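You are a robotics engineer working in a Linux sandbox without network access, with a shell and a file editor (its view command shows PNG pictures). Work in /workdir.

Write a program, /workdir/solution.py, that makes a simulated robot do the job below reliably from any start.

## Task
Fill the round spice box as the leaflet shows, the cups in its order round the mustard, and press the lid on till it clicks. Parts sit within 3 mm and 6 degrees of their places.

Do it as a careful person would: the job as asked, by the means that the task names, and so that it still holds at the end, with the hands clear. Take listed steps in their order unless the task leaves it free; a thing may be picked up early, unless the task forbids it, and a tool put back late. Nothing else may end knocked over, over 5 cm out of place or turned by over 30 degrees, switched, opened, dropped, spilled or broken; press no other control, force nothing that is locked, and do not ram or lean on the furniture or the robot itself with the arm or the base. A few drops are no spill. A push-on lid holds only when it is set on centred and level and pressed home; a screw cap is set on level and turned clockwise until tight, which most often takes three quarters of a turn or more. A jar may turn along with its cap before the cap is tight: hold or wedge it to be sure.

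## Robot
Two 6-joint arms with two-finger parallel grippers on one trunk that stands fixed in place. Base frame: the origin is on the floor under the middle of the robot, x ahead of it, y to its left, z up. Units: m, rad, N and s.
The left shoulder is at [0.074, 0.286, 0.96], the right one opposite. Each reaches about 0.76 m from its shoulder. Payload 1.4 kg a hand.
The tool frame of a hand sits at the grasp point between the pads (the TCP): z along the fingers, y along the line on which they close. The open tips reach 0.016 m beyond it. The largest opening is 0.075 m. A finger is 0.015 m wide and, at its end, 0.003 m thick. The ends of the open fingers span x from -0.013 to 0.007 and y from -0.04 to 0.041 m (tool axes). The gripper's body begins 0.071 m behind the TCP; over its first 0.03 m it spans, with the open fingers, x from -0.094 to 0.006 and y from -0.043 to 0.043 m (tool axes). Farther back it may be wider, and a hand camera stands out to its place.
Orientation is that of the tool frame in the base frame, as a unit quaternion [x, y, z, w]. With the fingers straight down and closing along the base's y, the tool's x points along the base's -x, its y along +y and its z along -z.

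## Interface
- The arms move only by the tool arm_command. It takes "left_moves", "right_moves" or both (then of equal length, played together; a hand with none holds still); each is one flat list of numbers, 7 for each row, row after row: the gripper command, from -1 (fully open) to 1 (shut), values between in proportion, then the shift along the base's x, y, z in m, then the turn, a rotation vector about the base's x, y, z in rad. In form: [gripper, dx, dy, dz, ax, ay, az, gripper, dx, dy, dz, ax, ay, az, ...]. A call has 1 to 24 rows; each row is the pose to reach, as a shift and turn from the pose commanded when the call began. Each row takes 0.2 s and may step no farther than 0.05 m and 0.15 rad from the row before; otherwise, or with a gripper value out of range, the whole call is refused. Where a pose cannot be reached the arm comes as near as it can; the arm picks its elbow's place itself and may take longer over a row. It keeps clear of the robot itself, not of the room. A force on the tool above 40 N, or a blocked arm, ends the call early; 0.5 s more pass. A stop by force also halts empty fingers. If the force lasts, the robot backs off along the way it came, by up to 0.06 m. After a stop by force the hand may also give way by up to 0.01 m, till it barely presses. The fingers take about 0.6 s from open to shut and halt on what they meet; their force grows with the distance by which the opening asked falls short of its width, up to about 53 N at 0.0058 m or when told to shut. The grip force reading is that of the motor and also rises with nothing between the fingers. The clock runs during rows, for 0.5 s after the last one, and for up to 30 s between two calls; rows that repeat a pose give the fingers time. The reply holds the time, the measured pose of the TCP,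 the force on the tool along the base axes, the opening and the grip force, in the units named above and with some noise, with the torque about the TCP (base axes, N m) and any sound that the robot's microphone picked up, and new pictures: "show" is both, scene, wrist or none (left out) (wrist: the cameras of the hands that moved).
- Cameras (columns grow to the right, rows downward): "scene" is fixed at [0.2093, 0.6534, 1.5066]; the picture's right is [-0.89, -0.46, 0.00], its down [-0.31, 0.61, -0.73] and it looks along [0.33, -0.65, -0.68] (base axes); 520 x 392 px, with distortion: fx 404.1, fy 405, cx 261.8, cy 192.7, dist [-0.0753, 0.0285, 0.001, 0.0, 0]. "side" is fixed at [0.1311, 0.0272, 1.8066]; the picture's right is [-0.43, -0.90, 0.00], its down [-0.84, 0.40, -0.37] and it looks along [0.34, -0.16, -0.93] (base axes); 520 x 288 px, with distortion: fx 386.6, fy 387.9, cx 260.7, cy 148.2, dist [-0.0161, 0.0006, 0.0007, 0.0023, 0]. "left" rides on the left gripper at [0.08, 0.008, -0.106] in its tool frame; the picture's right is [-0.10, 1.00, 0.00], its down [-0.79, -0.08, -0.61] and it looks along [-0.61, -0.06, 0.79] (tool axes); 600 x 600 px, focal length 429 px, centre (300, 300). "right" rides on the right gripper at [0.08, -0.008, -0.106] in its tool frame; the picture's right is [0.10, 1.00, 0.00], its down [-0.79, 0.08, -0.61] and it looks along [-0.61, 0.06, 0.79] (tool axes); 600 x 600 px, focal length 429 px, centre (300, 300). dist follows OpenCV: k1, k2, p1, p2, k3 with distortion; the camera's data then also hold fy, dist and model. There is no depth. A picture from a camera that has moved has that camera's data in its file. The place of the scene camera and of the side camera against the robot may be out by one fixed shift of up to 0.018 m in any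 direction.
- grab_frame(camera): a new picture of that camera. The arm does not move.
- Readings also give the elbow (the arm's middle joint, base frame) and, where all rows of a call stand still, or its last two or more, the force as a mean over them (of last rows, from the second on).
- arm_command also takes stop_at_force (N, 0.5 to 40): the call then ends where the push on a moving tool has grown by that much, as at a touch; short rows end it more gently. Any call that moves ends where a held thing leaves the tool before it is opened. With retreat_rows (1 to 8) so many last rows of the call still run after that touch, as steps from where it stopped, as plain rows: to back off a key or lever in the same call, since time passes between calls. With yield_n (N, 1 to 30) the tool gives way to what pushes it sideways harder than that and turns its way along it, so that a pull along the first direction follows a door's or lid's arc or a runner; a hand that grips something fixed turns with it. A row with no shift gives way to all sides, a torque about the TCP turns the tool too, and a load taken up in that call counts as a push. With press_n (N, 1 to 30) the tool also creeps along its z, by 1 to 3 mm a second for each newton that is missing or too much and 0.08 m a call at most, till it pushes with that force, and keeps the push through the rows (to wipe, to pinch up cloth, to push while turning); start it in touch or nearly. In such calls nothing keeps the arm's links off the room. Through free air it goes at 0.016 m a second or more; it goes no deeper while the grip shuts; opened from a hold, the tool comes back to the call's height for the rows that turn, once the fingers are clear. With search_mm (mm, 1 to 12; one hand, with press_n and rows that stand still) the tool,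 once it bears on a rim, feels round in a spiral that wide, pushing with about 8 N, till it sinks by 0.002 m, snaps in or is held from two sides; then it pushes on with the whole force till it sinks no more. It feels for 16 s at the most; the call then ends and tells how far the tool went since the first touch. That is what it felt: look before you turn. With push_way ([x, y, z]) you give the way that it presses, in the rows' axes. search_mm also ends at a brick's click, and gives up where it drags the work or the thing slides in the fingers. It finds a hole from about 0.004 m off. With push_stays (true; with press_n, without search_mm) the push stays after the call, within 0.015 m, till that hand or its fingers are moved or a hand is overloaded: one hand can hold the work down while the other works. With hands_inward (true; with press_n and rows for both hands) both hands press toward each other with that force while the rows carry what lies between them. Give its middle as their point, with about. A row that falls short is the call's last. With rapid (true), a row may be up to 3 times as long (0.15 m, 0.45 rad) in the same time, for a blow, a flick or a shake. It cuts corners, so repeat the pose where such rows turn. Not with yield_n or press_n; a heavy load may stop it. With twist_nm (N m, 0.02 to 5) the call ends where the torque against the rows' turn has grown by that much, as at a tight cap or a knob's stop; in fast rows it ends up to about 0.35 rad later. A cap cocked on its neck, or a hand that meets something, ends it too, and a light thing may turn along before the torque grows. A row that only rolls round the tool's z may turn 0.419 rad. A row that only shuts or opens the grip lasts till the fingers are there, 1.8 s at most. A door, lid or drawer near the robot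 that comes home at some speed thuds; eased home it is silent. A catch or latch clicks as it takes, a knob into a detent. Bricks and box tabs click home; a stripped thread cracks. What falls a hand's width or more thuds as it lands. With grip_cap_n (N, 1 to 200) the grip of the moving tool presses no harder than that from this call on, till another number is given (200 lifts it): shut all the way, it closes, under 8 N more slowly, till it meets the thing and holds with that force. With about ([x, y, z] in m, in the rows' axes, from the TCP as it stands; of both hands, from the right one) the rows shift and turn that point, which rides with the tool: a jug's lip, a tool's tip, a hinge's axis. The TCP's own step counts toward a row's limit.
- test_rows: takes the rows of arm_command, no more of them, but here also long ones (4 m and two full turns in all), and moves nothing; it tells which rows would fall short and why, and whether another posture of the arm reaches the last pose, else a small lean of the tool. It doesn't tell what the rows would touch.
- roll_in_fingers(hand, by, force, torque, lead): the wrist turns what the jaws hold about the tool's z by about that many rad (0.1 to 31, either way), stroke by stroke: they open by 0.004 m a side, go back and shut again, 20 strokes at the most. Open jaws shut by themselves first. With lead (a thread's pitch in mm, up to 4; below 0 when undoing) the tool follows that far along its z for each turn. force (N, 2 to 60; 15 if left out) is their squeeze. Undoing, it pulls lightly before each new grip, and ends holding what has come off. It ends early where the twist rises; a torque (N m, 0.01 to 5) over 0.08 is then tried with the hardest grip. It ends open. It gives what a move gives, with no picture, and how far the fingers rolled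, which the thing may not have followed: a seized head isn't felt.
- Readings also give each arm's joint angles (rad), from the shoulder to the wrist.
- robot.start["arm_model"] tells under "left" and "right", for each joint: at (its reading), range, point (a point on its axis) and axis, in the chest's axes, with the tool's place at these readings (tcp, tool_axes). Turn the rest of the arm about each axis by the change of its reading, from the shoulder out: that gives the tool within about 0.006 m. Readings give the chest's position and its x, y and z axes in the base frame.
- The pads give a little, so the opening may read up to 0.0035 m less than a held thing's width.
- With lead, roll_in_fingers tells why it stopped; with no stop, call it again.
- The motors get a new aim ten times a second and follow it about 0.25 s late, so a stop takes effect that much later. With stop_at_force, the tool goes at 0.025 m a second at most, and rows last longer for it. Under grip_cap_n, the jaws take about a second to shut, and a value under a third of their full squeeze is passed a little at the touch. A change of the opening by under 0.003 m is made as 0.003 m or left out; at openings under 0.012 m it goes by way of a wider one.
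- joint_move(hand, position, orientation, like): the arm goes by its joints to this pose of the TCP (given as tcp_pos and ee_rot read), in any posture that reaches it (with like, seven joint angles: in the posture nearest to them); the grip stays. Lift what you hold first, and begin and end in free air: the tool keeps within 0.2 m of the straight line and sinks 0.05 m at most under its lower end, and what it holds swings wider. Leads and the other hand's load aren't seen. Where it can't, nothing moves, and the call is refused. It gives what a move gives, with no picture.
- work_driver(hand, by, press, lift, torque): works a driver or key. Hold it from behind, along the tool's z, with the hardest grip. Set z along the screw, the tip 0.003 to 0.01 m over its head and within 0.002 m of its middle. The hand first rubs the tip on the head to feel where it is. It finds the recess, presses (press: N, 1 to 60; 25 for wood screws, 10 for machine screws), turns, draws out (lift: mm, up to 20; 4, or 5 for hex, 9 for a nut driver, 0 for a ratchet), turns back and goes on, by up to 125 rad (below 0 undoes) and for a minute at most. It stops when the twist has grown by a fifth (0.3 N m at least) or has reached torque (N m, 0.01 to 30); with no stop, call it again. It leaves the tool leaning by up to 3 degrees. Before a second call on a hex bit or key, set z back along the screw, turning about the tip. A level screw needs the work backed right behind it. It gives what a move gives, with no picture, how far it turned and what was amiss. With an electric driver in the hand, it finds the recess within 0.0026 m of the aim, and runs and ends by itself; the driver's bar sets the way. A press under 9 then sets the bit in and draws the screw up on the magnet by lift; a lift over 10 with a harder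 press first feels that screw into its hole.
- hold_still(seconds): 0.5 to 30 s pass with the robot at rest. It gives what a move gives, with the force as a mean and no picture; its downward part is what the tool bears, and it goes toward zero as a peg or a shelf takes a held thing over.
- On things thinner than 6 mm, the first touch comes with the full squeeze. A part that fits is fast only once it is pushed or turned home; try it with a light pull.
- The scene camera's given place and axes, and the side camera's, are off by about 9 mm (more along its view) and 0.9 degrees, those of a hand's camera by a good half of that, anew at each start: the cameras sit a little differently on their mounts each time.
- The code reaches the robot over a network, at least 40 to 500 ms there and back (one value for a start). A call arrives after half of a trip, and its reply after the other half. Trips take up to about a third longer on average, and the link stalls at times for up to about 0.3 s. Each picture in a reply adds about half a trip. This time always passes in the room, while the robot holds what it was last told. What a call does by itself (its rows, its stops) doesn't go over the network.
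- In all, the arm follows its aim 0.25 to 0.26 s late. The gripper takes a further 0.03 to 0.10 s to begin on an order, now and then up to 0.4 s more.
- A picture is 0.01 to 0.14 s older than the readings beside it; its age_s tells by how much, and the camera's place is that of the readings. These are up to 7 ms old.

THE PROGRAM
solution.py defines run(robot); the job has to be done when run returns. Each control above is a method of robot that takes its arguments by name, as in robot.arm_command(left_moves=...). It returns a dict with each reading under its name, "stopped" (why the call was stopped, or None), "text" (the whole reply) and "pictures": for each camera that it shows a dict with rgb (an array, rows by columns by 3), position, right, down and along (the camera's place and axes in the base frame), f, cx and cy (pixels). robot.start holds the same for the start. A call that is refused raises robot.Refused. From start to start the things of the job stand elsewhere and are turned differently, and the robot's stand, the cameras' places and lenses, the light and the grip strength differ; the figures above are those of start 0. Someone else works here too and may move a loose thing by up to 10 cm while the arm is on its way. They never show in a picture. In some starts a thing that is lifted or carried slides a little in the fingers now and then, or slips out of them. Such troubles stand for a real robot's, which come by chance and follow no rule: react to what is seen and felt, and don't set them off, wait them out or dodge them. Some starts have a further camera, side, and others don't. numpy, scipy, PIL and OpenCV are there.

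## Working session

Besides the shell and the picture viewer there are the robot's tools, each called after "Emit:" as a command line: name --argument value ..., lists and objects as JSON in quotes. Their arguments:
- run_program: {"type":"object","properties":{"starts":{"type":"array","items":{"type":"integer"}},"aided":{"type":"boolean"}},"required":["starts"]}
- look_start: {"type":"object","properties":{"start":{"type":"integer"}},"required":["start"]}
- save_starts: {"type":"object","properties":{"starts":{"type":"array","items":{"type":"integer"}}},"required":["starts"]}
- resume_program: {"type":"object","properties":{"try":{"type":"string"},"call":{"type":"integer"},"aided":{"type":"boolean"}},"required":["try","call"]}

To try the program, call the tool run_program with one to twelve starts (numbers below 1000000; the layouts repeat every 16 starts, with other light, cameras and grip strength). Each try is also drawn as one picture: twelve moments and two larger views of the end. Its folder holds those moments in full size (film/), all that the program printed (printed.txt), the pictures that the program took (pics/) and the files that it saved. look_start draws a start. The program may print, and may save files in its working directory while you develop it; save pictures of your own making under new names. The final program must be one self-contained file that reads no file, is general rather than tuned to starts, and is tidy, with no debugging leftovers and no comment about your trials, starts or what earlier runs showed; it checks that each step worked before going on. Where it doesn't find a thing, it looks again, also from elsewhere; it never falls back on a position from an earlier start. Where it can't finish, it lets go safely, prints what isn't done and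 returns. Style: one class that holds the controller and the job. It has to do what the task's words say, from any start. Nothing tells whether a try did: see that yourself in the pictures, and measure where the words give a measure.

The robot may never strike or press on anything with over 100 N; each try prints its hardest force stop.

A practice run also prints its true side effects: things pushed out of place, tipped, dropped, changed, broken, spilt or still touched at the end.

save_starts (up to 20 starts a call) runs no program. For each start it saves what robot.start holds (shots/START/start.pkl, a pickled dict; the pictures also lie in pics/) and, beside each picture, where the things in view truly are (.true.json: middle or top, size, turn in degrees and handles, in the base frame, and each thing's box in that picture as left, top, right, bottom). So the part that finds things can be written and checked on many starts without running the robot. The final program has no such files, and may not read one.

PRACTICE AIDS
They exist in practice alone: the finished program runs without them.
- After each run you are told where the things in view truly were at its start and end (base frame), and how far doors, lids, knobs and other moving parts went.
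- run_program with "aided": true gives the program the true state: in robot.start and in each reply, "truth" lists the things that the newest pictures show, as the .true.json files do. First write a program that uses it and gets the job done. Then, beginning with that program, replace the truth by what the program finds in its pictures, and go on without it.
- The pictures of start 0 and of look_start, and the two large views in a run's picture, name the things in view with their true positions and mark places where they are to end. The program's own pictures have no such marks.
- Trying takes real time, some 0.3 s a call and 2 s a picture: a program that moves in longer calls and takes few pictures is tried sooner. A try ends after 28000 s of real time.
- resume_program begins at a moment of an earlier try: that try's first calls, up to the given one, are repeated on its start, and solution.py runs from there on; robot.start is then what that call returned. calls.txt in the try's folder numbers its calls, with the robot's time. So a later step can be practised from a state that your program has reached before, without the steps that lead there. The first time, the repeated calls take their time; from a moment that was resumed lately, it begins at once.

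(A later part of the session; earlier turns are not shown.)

View /workdir/tmp/a.png

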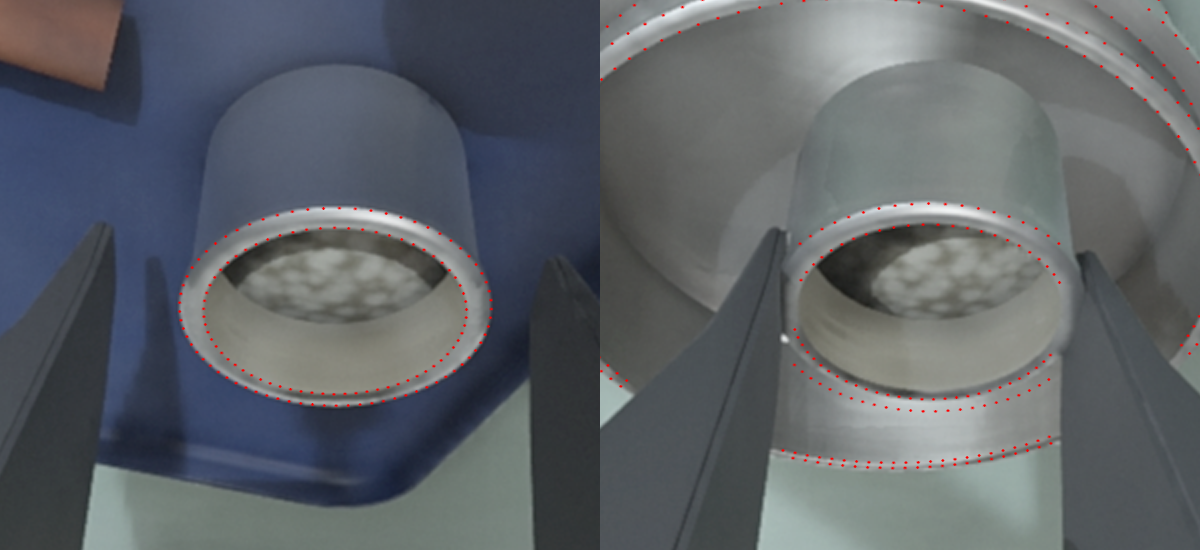

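```bash
cd /workdir && wc src/*.py dev/*.py && cat dev/build.sh
```

```text
  217  1283  9377 src/a_geo.py
  155  1061  8009 src/b1_vis.py
  202  1202 10082 src/b2_shapes.py
   42   292  2390 src/b3_cal.py
   44   372  2705 src/b4_plan.py
  380  1973 18118 src/c_job.py
   41   137  2165 dev/base.py
   68   550  4263 dev/dbg.py
   78   275  4934 dev/dv.py
   19    31  1108 dev/e1.py
   27    54  1379 dev/e2.py
   24    59  1182 dev/e3.py
   23    42  1269 dev/e4.py
   59   168  3334 dev/e5.py
   32   101  1533 dev/e5b.py
   39   106  2622 dev/e6.py
   60   248  3725 dev/e7.py
   15    48   819 dev/e8.py
   10    50   555 dev/ed.py
   39    89  1942 dev/kin.py
    8    37   469 dev/mont.py
   26   110  1718 dev/plantest.py
   22    88  1232 dev/rec.py
   15    58   701 dev/replay.py
   18    52   821 dev/sh.py
   12    53   725 dev/show.py
   40   105  2281 dev/vis0.py
 1715  8644 89458 total
#!/bin/bash
# dev/build.sh [dbg [extra files]]
cd /workdir
if [ "$1" = dbg ]; then shift; cat src/*.py dev/rec.py dev/dbg.py "$@" > solution.py; else cat src/*.py > solution.py; fi
python3 -m py_compile solution.py && wc -l solution.py
```

```bash
cd /workdir && cat src/a_geo.py src/b1_vis.py
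```

```text
"""Fill the round spice box as its leaflet shows and press the lid on.

Each arm first calibrates its joints and its camera on the round things in view. Every part is then
picked, measured in the fingers and steered to its place by the hand camera, and checked there.
Poses are 4 x 4 matrices in the base frame; lengths are in metres.
"""
from itertools import product
from types import SimpleNamespace

import cv2
import numpy as np
from numpy.linalg import inv, norm
from scipy.optimize import least_squares
from scipy.spatial.transform import Rotation

DEG = np.pi / 180
X, Y, Z = np.eye(3)
SQUARE = ((-1, -1), (1, -1), (1, 1), (-1, 1), (-1, -1))

# The leaflet: the cups clockwise round the mustard, and the spoon's slot over the last of them.
RING = ("urad dal", "chilli", "turmeric", "chana dal", "fennel", "cumin")
CUPS = ("mustard",) + RING
STICKS = ("first stick", "second stick")
RING_RADIUS, SLOT_RADIUS = 0.0505, 0.042

# The parts. Cups, box and plate have their origin in the middle of their rim; the x of box and plate
# points to the last cup and the spoon's slot. The lid has its origin in the middle of its lower edge.
# Sticks and spoon have theirs in their middle, with x along them, toward the spoon's bowl.
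CUP_RADIUS, CUP_INSIDE, CUP_HEIGHT = 0.024, 0.0203, 0.036
BOX_RADIUS, BOX_INSIDE, BOX_HEIGHT = 0.0796, 0.076, 0.048
PLATE_RADIUS, PLATE_FLOOR = 0.0795, -0.005
LID_RADIUS = 0.084
TRAY_FLOOR = 0.004
WORKTOP = 0.75  # a usual table's height, which serves until the table is measured

# The spices beside the steel of their cups, as logarithms: red, red over green, green over blue.
COLOURS = {"mustard": (-1.26, 0.03, 0.0), "urad dal": (-0.11, 0.02, 0.08), "chilli": (-0.31, 0.74, 0.05),
           "turmeric": (-0.27, 0.26, 0.81), "chana dal": (-0.24, 0.36, 0.49), "fennel": (-0.5, -0.14, 0.41),
           "cumin": (-0.58, 0.15, 0.19)}
BRASS, CINNAMON = (0.11, 0.28), (0.37, 0.15)

# A finger's outline in the hand's picture, in tool axes; y counts outward from the pad.
FINGER_OUTLINE = np.array([(-0.026, 0, -0.0136), (-0.005, 0, 0.0138), (0.0063, 0, 0.015),
                           (0.006, 0.0028, 0.016), (0.006, 0.0084, -0.011), (0.006, 0.0186, -0.036)])
FINGER_ROOT = np.array([(0.006, 0.027, -0.058), (-0.09, 0.027, -0.058), (-0.09, 0, -0.058)])
WIDE_OPEN = 0.075
CAMERAS = {"left": (0.08, 0.008, -0.106), "right": (0.08, -0.008, -0.106)}
PAD = np.array((-0.001, 0, 0.010))  # where the fingers take hold, in tool axes
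SIGHT = np.array((0, -0.25, 0.968))  # the line of sight past the fingers, in camera axes
JOINTS = [0, 1, 3, 4, 5, 6]
JOINT_LAG = np.array([0.0017, 0.0055, 0.0035, 0.0035, 0.0035, 0.0015])

# Ways to look at a point: heading, tilt and lean of the hand in degrees, and the camera's distance.
SURVEY = ((80, 0, -10, 0.24), (45, 15, 10, 0.22), (0, -8, 0, 0.3), (0, 25, 0, 0.26), (-45, 15, -10, 0.22),
          (-80, 0, 10, 0.24), (0, 0, 20, 0.2), (0, 10, 0, 0.17), (0, 0, -20, 0.2))
NEAR, WATCH = (0, 0, 0, 0.25), (25, 33, 0, 0.32)

# How far a pose is in doubt: along x, y and z, and about them.
LOOSE = (0.01, 0.01, 0.006, 0.03, 0.03, 0.1)
LEVEL = (0.004, 0.004, 0.003, 0.004, 0.004, 0.03)
SLIDING = (0.004, 0.004, 0.00002, 0.0002, 0.0002, 0.03)


def turn(vector):
    """The pose that turns by a rotation vector."""
    pose = np.eye(4)
    pose[:3, :3] = cv2.Rodrigues(np.asarray(vector, float))[0]
    return pose


def shift(vector):
    """The pose that shifts by a vector."""
    pose = np.eye(4)
    pose[:3, 3] = vector
    return pose


def origin(pose):
    return pose[:3, 3].copy()


def placed(pose, point):
    """The pose with its origin moved to the point."""
    return shift(point - origin(pose)) @ pose


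def nudged(pose, change):
    """The pose shifted by change[:3] and turned about its origin by change[3:]."""
    return placed(turn(change[3:]) @ pose, origin(pose) + change[:3])


def difference(goal, pose):
    """The change that nudges the pose to the goal."""
    rotation = Rotation.from_matrix(goal[:3, :3] @ pose[:3, :3].T)
    return np.r_[origin(goal) - origin(pose), rotation.as_rotvec()]


def apply(pose, points):
    return np.asarray(points) @ pose[:3, :3].T + pose[:3, 3]


def unit(vectors):
    return vectors / (norm(vectors, axis=-1, keepdims=True) + 1e-12)


def bearing(vector):
    return np.arctan2(vector[1], vector[0])


def toward(angle):
    return np.stack([np.cos(angle), np.sin(angle), np.zeros_like(angle)], -1)


def wrapped(angle, period=2 * np.pi):
    return (angle + period / 2) % period - period / 2


def hand_down(heading, tilt, lean=0.0):
    """Fingers down and camera behind; tilted toward the heading, then leant about it."""
    return turn(Z * heading) @ turn(X * lean) @ turn(Y * (np.pi - tilt))


def read_tool(reading, hand):
    """The tool's pose as the motors tell it."""
    return placed(turn(Rotation.from_quat(reading[hand + "_ee_rot"]).as_rotvec()), reading[hand + "_tcp_pos"])


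def read_camera(picture):
    axes = np.array([picture["right"], picture["down"], picture["along"]]).T
    return placed(turn(Rotation.from_matrix(axes).as_rotvec()), picture["position"])


def read_arm(start, hand):
    """An arm's dimensions, from the robot's own model of it, and its state."""
    model, chest = start["arm_model"][hand], np.array(start["chest position"])
    points = np.array(model["point"])[JOINTS] + chest
    axes = unit(np.array(model["axis"])[JOINTS])
    tool = shift(np.array(model["tcp"]) + chest)
    tool[:3, :3] = Rotation.from_matrix(np.array(model["tool_axes"]).T).as_matrix()
    wrist = points[5] + axes[5] * ((points[4] - points[5]) @ axes[5])
    arm = SimpleNamespace(
        points=points, axes=axes, tool=tool, at=np.array(model["at"])[JOINTS],
        limits=np.array(model["range"])[JOINTS], wrist=apply(inv(tool), wrist),
        shoulder=norm((points[1] - points[0])[:2]), upper=norm(points[2] - points[1]),
        fore=norm(points[3] - points[2]), link=norm(wrist - points[3]), sign=np.ones(6), zero=np.zeros(6),
        hand=hand, mount=inv(read_tool(start, hand)) @ read_camera(start["pictures"][hand]),
        stand=np.eye(4), offsets=np.zeros(6), gains=np.zeros(6), middle=np.zeros(6),
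        lag=np.zeros(6), opening=WIDE_OPEN, steel=np.zeros(3), load=None)
    angles = joints_for(arm, tool)[0]
    arm.sign = np.sign(joints_for(arm, tool_at(arm, arm.at + 0.02))[0] - angles)
    arm.zero = arm.at - arm.sign * angles
    return arm


def tool_at(arm, joints):
    """Forward kinematics."""
    pose = np.eye(4)
    for point, axis, angle in zip(arm.points, arm.axes, joints - arm.at):
        link = turn(axis * angle)
        link[:3, 3] = point - link[:3, :3] @ point
        pose = pose @ link
    return pose @ arm.tool


def joints_for(arm, pose):
    """Inverse kinematics, elbow up: the joint angles, and how much reach is to spare."""
    wrist = apply(pose, arm.wrist) - arm.points[0]
    swing = bearing(wrist)
    out, side, along = toward(swing), toward(swing + np.pi / 2), pose[:3, 2]
    pitch = np.arctan2(along @ out, along[2]) % (2 * np.pi)
    ahead = wrist @ out - arm.shoulder - arm.link * np.sin(pitch)
    up = wrist[2] + arm.points[0, 2] - arm.points[1, 2] - arm.link * np.cos(pitch)
    span = np.hypot(ahead, up)
    elbow = np.arccos(np.clip((span ** 2 - arm.upper ** 2 - arm.fore ** 2) / (2 * arm.upper * arm.fore), -1, 1))
    shoulder = np.arctan2(ahead, up) - np.arctan2(arm.fore * np.sin(elbow), arm.upper + arm.fore * np.cos(elbow))
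    roll = np.arctan2(side @ pose[:3, 0], side @ pose[:3, 1])
    angles = np.array([swing, shoulder, elbow, pitch - shoulder - elbow, np.arcsin(along @ side), roll])
    return arm.zero + arm.sign * angles, arm.upper + arm.fore - span


def true_tool(arm, joints):
    """Where the tool truly is when the joints read these angles."""
    return arm.stand @ tool_at(arm, joints + arm.offsets + arm.gains * (joints - arm.middle))


def readings_for(arm, pose):
    """The angles that the joints read when the tool truly is at this pose."""
    angles = joints_for(arm, inv(arm.stand) @ pose)[0]
    return (angles - arm.offsets + arm.gains * arm.middle) / (1 + arm.gains)


def leeway(arm, pose):
    """About how far the pose is from being out of the arm's reach."""
    angles = readings_for(arm, pose)
    room = np.minimum(angles - arm.limits[:, 0], arm.limits[:, 1] - angles).min()
    return min(joints_for(arm, inv(arm.stand) @ pose)[1] - 0.008, 0.15 * (room - 0.04))


def pulled_in(arm, pose):
    """The pose, drawn toward the arm's foot as far as it takes to reach it."""
    for _ in range(150):
        inward = (arm.points[0] - origin(pose)) * (1, 1, 0)
        if leeway(arm, pose) >= 0 or norm(inward) < 0.25:
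            break
        pose = shift(0.002 * unit(inward)) @ pose
    return pose


def path(arm, first, last, pace):
    """The tool's poses along a straight line, turning the way round that the wrist can go."""
    joints = readings_for(arm, last) - readings_for(arm, first)
    spin = joints[0] - joints[5]
    spin += wrapped(bearing(last[:3, 1]) - bearing(first[:3, 1]) - spin)
    change = difference(placed(turn(-spin * Z) @ last, origin(last)), first)
    count = int(max(norm(change[:3]) / pace, (abs(spin) + norm(change[3:])) / 0.115)) + 1
    return [pulled_in(arm, nudged(nudged(first, change * share), np.r_[0, 0, 0, spin * share * Z]))
            for share in np.arange(1, count + 1) / count]


def make_view(picture, pose):
    """A picture made ready for measuring; "tone" holds brightness and two colour differences."""
    rgb = cv2.GaussianBlur(np.asarray(picture["rgb"], np.float32), (0, 0), 0.8)
    tone = rgb @ np.array([[1 / 3, 1, -0.5], [1 / 3, -1, -0.5], [1 / 3, 0, 1]], np.float32)
    tone[..., 1:] = cv2.GaussianBlur(tone[..., 1:], (0, 0), 0.8)
    return SimpleNamespace(picture=picture, rgb=rgb, tone=tone, pose=pose, focal=picture["f"],
                           centre=np.array([picture["cx"], picture["cy"]]) - 0.5,
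                           clear=np.pad(np.ones(np.subtract(rgb.shape[:2], 8), np.uint8), 4))


def project(view, points):
    local = apply(inv(view.pose), points)
    return local[..., :2] / np.maximum(local[..., 2:], 0.005) * view.focal + view.centre


def lookup(image, pixels):
    """The image's values at the nearest pixels."""
    spots = np.clip(np.rint(pixels), 0, np.subtract(image.shape[1::-1], 1)).astype(int)
    return image[spots[..., 1], spots[..., 0]]


def sample(image, pixels):
    """The image's values, interpolated, at a table of pixels."""
    return cv2.remap(image, pixels.astype(np.float32), None, cv2.INTER_LINEAR)


def without(view, points, convex=True):
    """The view with the part that these points enclose marked as hidden."""
    corners = np.rint(project(view, points)).astype(np.int32)
    corners = cv2.convexHull(corners) if convex else corners
    clear = cv2.polylines(cv2.fillPoly(view.clear.copy(), [corners], 0), [corners], True, 0, 7)
    return SimpleNamespace(**{**vars(view), "clear": clear})


# An outline is a table with a row for each of its points: place, direction of the edge, and
# contrast (1: brighter to the left of the edge seen from above, -1: darker, 0: either way).

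def circle(radius, height=0.0, contrast=0):
    count = round(460 * np.sqrt(radius))
    angles = np.arange(count) * 2 * np.pi / count
    return np.c_[radius * toward(angles) + height * Z, toward(angles + np.pi / 2), np.full(count, contrast)]


def lines(corners, contrast=0, spacing=0.002):
    rows = []
    for start, end in zip(np.array(corners[:-1]), np.array(corners[1:])):
        count = max(2, round(norm(end - start) / spacing))
        rows += [[*(start + (end - start) * (k + 0.5) / count), *unit(end - start), contrast] for k in range(count)]
    return np.array(rows)


def moved(outline, pose):
    return np.c_[apply(pose, outline[:, :3]), outline[:, 3:6] @ pose[:3, :3].T, outline[:, 6]]


def rounded(outline, eye, radius):
    """The contour, on the eye's right, of a rod of this radius along the outline (below 0: on its left)."""
    return np.c_[outline[:, :3] + radius * unit(np.cross(outline[:, 3:6], eye - outline[:, :3])), outline[:, 3:]]


def facing(outline, eye, least=0.15):
    """The part of a circle round an upright wall that is turned toward the eye."""
    return outline[np.sum(unit(outline[:, :2]) * unit(eye[:2] - outline[:, :2]), 1) > least]


def bar(section, back, front, eye):
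    """The contour of a bar along x, with this outline as its cross-section."""
    section = moved(section, turn(Y * np.pi / 2))
    shows = np.sum(np.cross(section[:, 3:6], X) * (eye - section[:, :3]), 1) > 0
    sides = section[shows & ~(np.roll(shows, 1) & np.roll(shows, -1)), :3]
    return np.vstack([moved(section[shows == (eye[0] > back)], shift(back * X)),
                      moved(section[shows == (eye[0] < front)], shift(front * X)),
                      *(lines([side + back * X, side + front * X]) for side in sides)])


def trace(view, shape, pose):
    """A shape's outline as this view sees it: points, their pixels, the edges' normals and contrasts."""
    outline = moved(shape(apply(inv(pose), origin(view.pose))), pose)
    points = outline[:, :3]
    pixels = project(view, points)
    along = unit(project(view, points + 1e-4 * outline[:, 3:6]) - pixels)
    return points, pixels, np.c_[along[:, 1], -along[:, 0]], outline[:, 6]


def edge_strength(change, contrast):
    return np.where(contrast == 0, norm(change, axis=-1), np.maximum(change[..., 0] * contrast, 0))


def grid(reach, step, heights=(0.0,)):
    """Level shifts within this reach, at each of the heights."""
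    line = np.arange(-round(reach / step), round(reach / step) + 1) * step
    shifts = np.stack(np.meshgrid(line, line, heights), -1).reshape(-1, 3)
    return shifts[norm(shifts[:, :2], axis=1) <= reach + step / 2]


def around(view, pose, reach, depth):
    """Level shifts within a reach, each also moved along the line of sight by up to this depth."""
    shifts = grid(reach, 0.001, np.arange(-round(depth / 0.003), round(depth / 0.003) + 1) * 0.003)
    ray = origin(pose) - origin(view.pose)
    return shifts + shifts[:, 2:] * (ray / ray[2] - Z)


def match(view, shape, pose, shifts):
    """How well the shape's outline lies on edges of the picture, for each shift of the pose."""
    if not hasattr(view, "slopes"):
        tone = cv2.GaussianBlur(view.tone, (0, 0), 0.9)
        level = cv2.blur(tone[..., 0], (15, 15))[..., None] + 30
        view.slopes = [cv2.Sobel(tone, -1, k, 1 - k, scale=1 / 8) / level for k in (1, 0)]
    traced = trace(view, shape, pose)
    points, _, normals, contrast = (table[::1 + len(table) * len(shifts) // 3000000] for table in traced)
    pixels = project(view, points + shifts[:, None])
    change = lookup(view.slopes[0], pixels) * normals[:, :1] + lookup(view.slopes[1], pixels) * normals[:, 1:]
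    strength, seen = edge_strength(change, contrast), lookup(view.clear, pixels)
    counts = seen.sum(1)
    return np.sum(seen * strength / (strength + 0.03), 1) / np.maximum(counts, 0.8 * counts.max() + 1)


def nearest_edges(view, pixels, normals, contrast, reach):
    """How far along its normal each pixel lies from an edge, and how distinct that edge is (0 to 1)."""
    steps = np.arange(-reach - 1, reach + 1.1, 0.5)
    profile = sample(view.tone, pixels[:, None] + normals[:, None] * steps[:, None])
    change = (profile[:, 2:] - profile[:, :-2]) / (profile[..., :1].mean(1, keepdims=True) + 30)
    strength = edge_strength(change, contrast[:, None])
    before, here, after, steps = strength[:, :-2], strength[:, 1:-1], strength[:, 2:], steps[2:-2]
    distinct = here ** 2 / (here ** 2 + 0.015 ** 2) * (here >= before) * (here > after)
    best = np.arange(len(pixels)), np.argmax(distinct * np.sqrt(here) * np.exp(-(steps / reach) ** 2), 1)
    fine = 0.25 * (after - before)[best] / np.maximum((2 * here - before - after)[best], 1e-9)
    return steps[best[1]] + np.clip(fine, -0.25, 0.25), distinct[best] * lookup(view.clear, pixels)


def fit(view, shape, guess, doubt, shifts=None, reaches=(5, 3, 2, 2)):
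    """Fit a shape to the picture's edges, from a guess whose six figures are in doubt by so much.

    Gives the pose, the share of the outline that is in view, and the share of that which lies on edges.
    """
    pose = guess
    if shifts is not None:
        pose = shift(shifts[np.argmax(match(view, shape, guess, shifts))]) @ guess
    trust = np.diag(1 / np.square(doubt))
    for reach in reaches:
        points, pixels, normals, contrast = trace(view, shape, pose)
        gaps, distinct = nearest_edges(view, pixels, normals, contrast, reach)
        pull = np.stack([np.sum((project(view, points + 1e-5 * axis) - pixels) * normals, 1) / 1e-5
                         for axis in (X, Y, Z)], 1)
        slopes = np.c_[pull, np.cross(points - origin(pose), pull)]
        change, astray = np.zeros(6), difference(pose, guess)
        for scale in (reach, reach / 2, reach / 3):
            weights = 0.5 * distinct / (1 + ((gaps - slopes @ change) / scale) ** 2)
            change = np.linalg.solve((slopes.T * weights) @ slopes + trust, slopes.T @ (weights * gaps) - trust @ astray)
        pose = nudged(pose, change)
    seen = lookup(view.clear, pixels)
    support = np.sum(distinct * (abs(gaps - slopes @ change) < 1.0)) / max(seen.sum(), 1)
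    return SimpleNamespace(pose=pose, seen=seen.mean(), support=support)
```

```bash
cd /workdir && cat src/b2_shapes.py src/b3_cal.py src/b4_plan.py
```

```text
def finger_corners(opening, side, corners=FINGER_OUTLINE):
    return (corners + Y * opening / 2) * (1, side, 1)


def fingers_shape(opening):
    return lambda eye: np.vstack([lines(finger_corners(opening, side)) for side in (1, -1)])


def cup_shape(eye):
    return np.vstack([circle(CUP_RADIUS, 0, 1), circle(CUP_INSIDE, 0, -1)])


def box_wall(eye):
    return np.vstack([facing(circle(0.0835, -0.0135), eye, -0.05), facing(circle(0.0785, -0.0135), eye),
                      facing(circle(0.0785, -0.0455), eye)])


def at_rim(points, eye):
    """Where the lines of sight to these points cross the plane of the rim."""
    return points - (eye - points) * points[:, 2:] / (eye[2] - points[:, 2:])


def box_shape(eye, cups=()):
    """The open box, with as much of the cups at these poses as shows over its rim."""
    inside = np.vstack([moved(cup_shape(eye), pose) for pose in cups] + [np.zeros((0, 7))])
    return np.vstack([box_wall(eye), circle(BOX_INSIDE, 0, -1), circle(BOX_RADIUS, -0.0002),
                      inside[norm(at_rim(inside[:, :3], eye), axis=1) < BOX_INSIDE - 0.001]])


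def plate_shape(eye):
    slot = lines([(SLOT_RADIUS + 0.0115 * x, 0.0385 * y, -0.0022) for x, y in SQUARE], 1, 0.003)
    wires = np.vstack([moved(slot, turn(Z * angle * DEG)) for angle in (0, 120, 240)])
    return np.vstack([circle(PLATE_RADIUS), circle(0.0718), circle(0.008, 0.013), rounded(wires, eye, 0.0012),
                      rounded(wires, eye, -0.0012) * (1, 1, 1, 1, 1, 1, -1)])


def lid_shape(eye):
    return np.vstack([circle(LID_RADIUS, 0.0315), facing(circle(0.081, 0.0345), eye, -0.3),
                      facing(circle(LID_RADIUS), eye), circle(0.013, 0.055), facing(circle(0.013, 0.0455), eye),
                      facing(circle(0.0105, 0.058), eye)])


def stick_shape(eye):
    return bar(circle(0.0069), -0.033, 0.033, eye)


def spoon_shape(eye):
    handle = bar(lines([(0.0038 * x, 0.0045 * y, 0) for x, y in SQUARE], 0, 0.001), -0.034, 0.017, eye)
    bowl = np.vstack([circle(0.0092, 0.0044), circle(0.0076, 0.0044)[::2]])
    return np.vstack([handle[handle[:, 0] < 0.0165], moved(bowl, shift(0.0252 * X))])


def posts(outline, radius):
    return np.c_[outline[:, :3], np.full(len(outline), radius)]


def kind_of(shape, **figures):
    """What the job has to know about a kind of part, in the part's own axes.

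    Finding it: shape; colour and period (the turn after which it looks the same) unless it is round;
    support (the least that a true fit has). Its bulk: posts (x, y, top, radius) down to bottom.
    Holding it: hold (the height of the fingers' ends), width, force and openings (the last one to let go);
    headings and offsets of the hand on it, leans while taking it, spins that leave it the same.
    Setting it down: heights over its place at which it is lined up.
    """
    usual = dict(colour=None, period=1, support=0.55, headings=(0,), offsets=(0,), leans=(0,), spins=(0,))
    return SimpleNamespace(shape=shape, **{**usual, **figures})


BOX = kind_of(box_shape, posts=posts(circle(0.079), 0.003), bottom=-BOX_HEIGHT)
CUP = kind_of(cup_shape, support=0.5, posts=np.array([(0, 0, 0, CUP_RADIUS)]), bottom=-CUP_HEIGHT,
              hold=-0.0135, width=0.048, force=20, openings=(0.07, 0.06, 0.0515), offsets=(-0.0025, 0, 0.0025),
              spins=np.arange(0, 360, 7.5), heights=(0.048, 0.039, 0.029, 0.011, 0.0005))
PLATE = kind_of(plate_shape, colour=BRASS, period=120, support=0.45, bottom=-0.0085,
                posts=np.r_[posts(circle(0.0755), 0.004), [(0, 0, PLATE_FLOOR, 0.075), (0, 0, 0.013, 0.01)]],
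                hold=0.0005, width=0.02, force=35, openings=(0.034,), headings=range(0, 360, 10),
                heights=(0.018, 0.009, 0.0))
SPOON = kind_of(spoon_shape, colour=BRASS, period=360, support=0.65, bottom=-0.004,
                posts=np.r_[posts(lines([(-0.032, 0, 0.004), (0.02, 0, 0.004)]), 0.0045), [(0.025, 0, 0.0045, 0.009)]],
                hold=-0.002, width=0.009, force=12, openings=(0.026, 0.02, 0.0135), headings=(0, 180),
                offsets=(-0.006,), leans=range(-30, 31, 5), heights=(0.018, 0.007, 0.0005))
STICK = kind_of(stick_shape, colour=CINNAMON, period=180, support=0.7, bottom=-0.0065,
                posts=posts(lines([(-0.03, 0, 0.007), (0.03, 0, 0.007)]), 0.007),
                hold=-0.0025, width=0.013, force=12, openings=(0.03, 0.024, 0.0175), spins=(0, 180),
                leans=range(-30, 31, 5), heights=(0.018, 0.007, 0.0005))
LID = kind_of(lid_shape, posts=np.array([(0, 0, 0.037, LID_RADIUS), (0, 0, 0.058, 0.013)]), bottom=0.0,
              hold=0.0425, width=0.026, force=45, openings=(0.05, 0.04), spins=range(0, 360, 10),
              heights=(0.036, 0.019, 0.012))
KINDS = {"box": BOX, **dict.fromkeys(CUPS, CUP), "plate": PLATE, "spoon": SPOON,
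         **dict.fromkeys(STICKS, STICK), "lid": LID}

# Each part's place: spoon and sticks in the plate's axes, all else in those of the box.
SLOTS = {"spoon": 0, STICKS[0]: 120, STICKS[1]: 240}
PLACES = {"mustard": shift(-0.008 * Z),
          **{name: shift(RING_RADIUS * toward(-60 * DEG * (k + 1)) - 0.008 * Z) for k, name in enumerate(RING)},
          "plate": shift(0.0025 * Z),
          **{name: turn(Z * angle * DEG) @ shift((SLOT_RADIUS, 0, PLATE_FLOOR - KINDS[name].bottom))
             @ turn(Z * 90 * DEG) for name, angle in SLOTS.items()},
          "lid": shift(-0.0135 * Z)}


def carrier(name):
    return "plate" if name in SLOTS else "box"


def facing_like(kind, pose, angle):
    """Of the poses in which a part looks the same as in this one, that whose x is nearest to a bearing."""
    wanted = angle - bearing(pose[:3, 0])
    return pose @ turn(Z * (wanted - wrapped(wanted, kind.period * DEG)))


def view_middle(view, height):
    """The point at this height that the free part of the picture shows in its middle."""
    eye, ray = origin(view.pose), view.pose[:3, :3] @ SIGHT
    return eye + ray * (height - eye[2]) / ray[2]


def spot_shape(view, kind, height):
    """Guesses at the poses of things of this kind at this height."""
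    middle = view_middle(view, height)
    spots = middle + grid(0.26, 0.0014 if kind.colour else 0.002)
    spots = spots[np.all(abs(project(view, spots) - view.centre) < view.centre, 1)]
    if kind.colour:
        pixels = project(view, spots)
        colours = -np.diff(np.log(lookup(cv2.blur(view.rgb, (5, 5)), pixels) + 5) - view.steel)
        spots = spots[np.argsort(norm(colours - kind.colour, axis=1) - lookup(view.clear, pixels))[:1200]]
    turns = [turn(Z * angle * DEG) for angle in range(0, kind.period, 4)]
    scores = np.array([match(view, kind.shape, placed(turned, middle), spots - middle) for turned in turns])
    guesses = []
    for _ in range(6):
        turned, spot = np.unravel_index(scores.argmax(), scores.shape)
        guesses.append(placed(turns[turned], spots[spot]))
        scores[:, norm(spots - spots[spot], axis=1) < 0.012] = 0
    return guesses


def spot_cups(view, height):
    """Guesses at the poses of cups: bright rings near this height, the plainest first."""
    eye = origin(view.pose)
    line = np.arange(-300, 301) * 0.001
    plane = view_middle(view, height) + np.stack(np.meshgrid(line, line, 0), -1)[:, :, 0]
    pixels = project(view, plane)
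    bright = np.log(sample(view.tone, pixels)[..., 0] + 20)
    ridge = np.tanh((bright - cv2.GaussianBlur(bright, (0, 0), 3)) / 0.05) * lookup(view.clear, pixels)
    scales = np.exp(np.linspace(-0.24, 0.24, 13))
    distance = np.hypot(*np.mgrid[-32:33, -32:33])
    rings = [np.exp(-(distance - 500 * (CUP_RADIUS + CUP_INSIDE) * scale) ** 2) for scale in scales]
    scores = np.array([cv2.filter2D(ridge, -1, ring / ring.sum()) for ring in rings])
    best = scores.max(0)
    spots = np.argwhere((best > 0.5) & (best == cv2.dilate(best, np.ones((41, 41)))))
    return [shift(eye + (plane[row, column] - eye) / scales[scores[:, row, column].argmax()])
            for row, column in sorted(spots, key=lambda spot: -best[tuple(spot)])]


def colour_at(view, points):
    """The logarithm of the typical colour at these points."""
    pixels = project(view, points)
    pixels = pixels[lookup(view.clear, pixels) >= lookup(view.clear, pixels).max()]
    return np.log(np.median(lookup(view.rgb, pixels), 0) + 5)


def rim_colour(view, pose):
    return colour_at(view, apply(pose, circle(0.022)[:, :3]))


def spice_in(view, pose):
    """The name of the spice in the cup at this pose."""
    spice = grid(0.016, 0.002, (-CUP_HEIGHT / 2,))
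    spice = spice[np.argsort(norm(at_rim(spice, apply(inv(pose), origin(view.pose))), axis=1))[:50]]
    red, green, blue = colour_at(view, apply(pose, spice)) - rim_colour(view, pose)
    return min(CUPS, key=lambda name: norm(np.subtract((red, red - green, green - blue), COLOURS[name]) * (0.2, 2, 1)))


def posts_at(kind, pose):
    return np.c_[apply(pose, kind.posts[:, :3]), kind.posts[:, 3]]


def bulk(kind, pose):
    """Points that enclose a part."""
    tops = (kind.posts[:, None, :3] + kind.posts[:, None, 3:] * toward(np.arange(24) * 15 * DEG)).reshape(-1, 3)
    return apply(pose, np.r_[tops, tops * (1, 1, 0) + kind.bottom * Z])


def overlap(kind, first, second):
    """Whether two things of a kind would stand in each other's way at these poses."""
    one, other = posts_at(kind, first), posts_at(kind, second)
    return np.any(norm(one[:, None, :2] - other[:, :2], axis=-1) < other[:, 3])


def spot(view, kind, heights, expected=()):
    """The poses of all things of a kind that the view shows near these heights, the plainest first."""
    guesses = list(expected)
    for height in heights:
        guesses += spot_cups(view, height) if kind is CUP else spot_shape(view, kind, height)
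    fits = [fit(view, kind.shape, guess, LOOSE, around(view, guess, 0.005, 0.009)) for guess in guesses]
    poses = []
    for found in sorted(fits, key=lambda found: -found.support):
        if found.support > kind.support and found.seen > 0.75 and not any(overlap(kind, found.pose, p) for p in poses):
            poses.append(found.pose)
    return poses


def solve_calibration(arm, sightings):
    """Set the arm's joint errors and camera mount so that all sightings of a cup agree, at one height.

    A sighting is a cup's name, the joint angles as read, and the cup's place in the camera's axes.
    Gives the height of the cups' rims, and the typical disagreement that is left.
    """
    cups = np.array([CUPS.index(name) for name, _, _ in sightings])
    postures, posture_of = np.unique([joints for _, joints, _ in sightings], axis=0, return_inverse=True)
    local = np.array([point for _, _, point in sightings])
    mount, arm.middle = arm.mount, postures.mean(0)
    doubt = np.r_[0.001, [2 * DEG] * 5, 0.01, 0.015, 0.015, 0.04, 0.015, 0.005, [0.7 * DEG] * 3]

    def places(figures):
        arm.offsets, arm.gains, arm.mount = figures[:6], figures[6:12], turn(figures[12:15]) @ mount
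        cameras = np.array([true_tool(arm, joints) @ arm.mount for joints in postures])[posture_of.ravel()]
        rays = np.einsum("nij,nj->ni", cameras[:, :3, :3], local)
        return cameras[:, :3, 3] + rays, unit(rays)

    def errors(figures):
        points, rays = places(figures)
        apart = points - np.c_[figures[16:].reshape(-1, 2)[cups], np.full(len(cups), figures[15])]
        return np.c_[np.cross(apart, rays), np.sum(apart * rays, 1) / 5]

    first = places(np.zeros(15))[0]
    spots = [np.median(first[cups == cup, :2], 0) if cup in cups else (0, 0) for cup in range(len(CUPS))]
    figures = np.r_[np.zeros(15), np.median(first[:, 2]), np.ravel(spots)]
    for scale in (8, 2):
        figures = least_squares(lambda trial: np.r_[errors(trial).ravel() / 0.0005, trial[:15] / doubt],
                                figures, loss="cauchy", f_scale=scale, x_scale=0.01, max_nfev=60).x
    return figures[15], np.median(norm(errors(figures), axis=1))


def solve_mount(arm, views):
    """Set the camera's place on the hand from where these views show the wide open fingers."""
    views = [make_view(view.picture, arm.mount) for view in views]
    shape = fingers_shape(WIDE_OPEN)
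    shifts = grid(0.024, 0.001, np.arange(-7, 8) * 0.003) @ arm.mount[:3, :3].T
    guess = shift(shifts[sum(match(view, shape, np.eye(4), shifts) for view in views[::2]).argmax()])
    astray = [origin(fit(view, shape, guess, [0.003] * 3 + [0.0001] * 3).pose) for view in views]
    arm.mount = shift(-np.median(astray, 0)) @ arm.mount


def hand_points(opening):
    """Points on the fingers, the camera and the gripper's body, in tool axes."""
    z = np.array([0.016, 0.0138, 0.01, 0.006, 0.001, -0.006, -0.016, -0.035])[:, None, None]
    x = 0.0065 - np.linspace(0, 1, 4)[:, None] * np.where(z > 0.015, 0.002, 0.0115 + 0.766 * (0.0138 - z))
    y = opening / 2 + np.arange(2) * (0.0028 + 0.207 * (0.016 - z))
    finger = np.stack(np.broadcast_arrays(x, y, z), -1).reshape(-1, 3)
    half = np.r_[finger, [(0.1, 0.025, -0.085), (-0.094, 0.05, -0.06)]]
    return np.r_[half, half * (1, -1, 1)]


def clearance(points, obstacles):
    """How near the points come to a table of posts."""
    apart = points[:, None] - obstacles[:, :3]
    return np.maximum(np.hypot(apart[..., 0], apart[..., 1]) - obstacles[:, 3], apart[..., 2]).min()


def best_stance(arm, kind, pose, grasp, obstacles, leans, openings):
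    """The best way to have the hand round a part at this pose: its merit, the part's spin, lean and opening."""
    floor = (*origin(pose) + kind.bottom * Z, 1.0)
    obstacles = np.r_[obstacles[norm(obstacles[:, :2] - pose[:2, 3], axis=1) < obstacles[:, 3] + 0.07], [floor]]
    hands = [(opening, hand_points(opening)) for opening in openings]
    stances = []
    for spin, lean in product(kind.spins, leans):
        tool = pose @ turn(Z * spin * DEG) @ turn(X * lean * DEG) @ grasp
        strain = max(0.006 - leeway(arm, tool), 0) + 0.0002 * readings_for(arm, tool)[5] ** 2 + 0.00002 * abs(lean)
        for opening, points in hands:
            room = min(clearance(apply(tool, points), obstacles), 0.003) if strain < 0.02 else -1
            stances.append((room + 0.1 * opening - strain, turn(Z * spin * DEG), turn(X * lean * DEG), opening))
    return max(stances, key=lambda stance: stance[0])


def plan_transfer(arm, kind, source, place, obstacles):
    """How to hold a part so that the arm reaches, and the fingers have room, at its source and its place."""
    plans = []
    for heading, offset, tilt in product(kind.headings, kind.offsets, range(5, 36, 5)):
        hand = hand_down(heading * DEG, tilt * DEG) @ shift(-PAD)
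        grasp = shift((offset, 0, kind.hold - apply(hand, FINGER_OUTLINE)[:, 2].min())) @ hand
        taking, spin, lean, opening = best_stance(arm, kind, source, grasp, obstacles, kind.leans, kind.openings)
        setting, last_spin, _, _ = best_stance(arm, kind, place, grasp, obstacles, (0,), kind.openings[-1:])
        plans.append(SimpleNamespace(merit=taking + setting - 0.002 * (tilt / 30) ** 3 - 0.1 * abs(offset), opening=opening,
                                     take=spin @ lean @ grasp, held=inv(last_spin @ grasp)))
    return max(plans, key=lambda plan: plan.merit)
```

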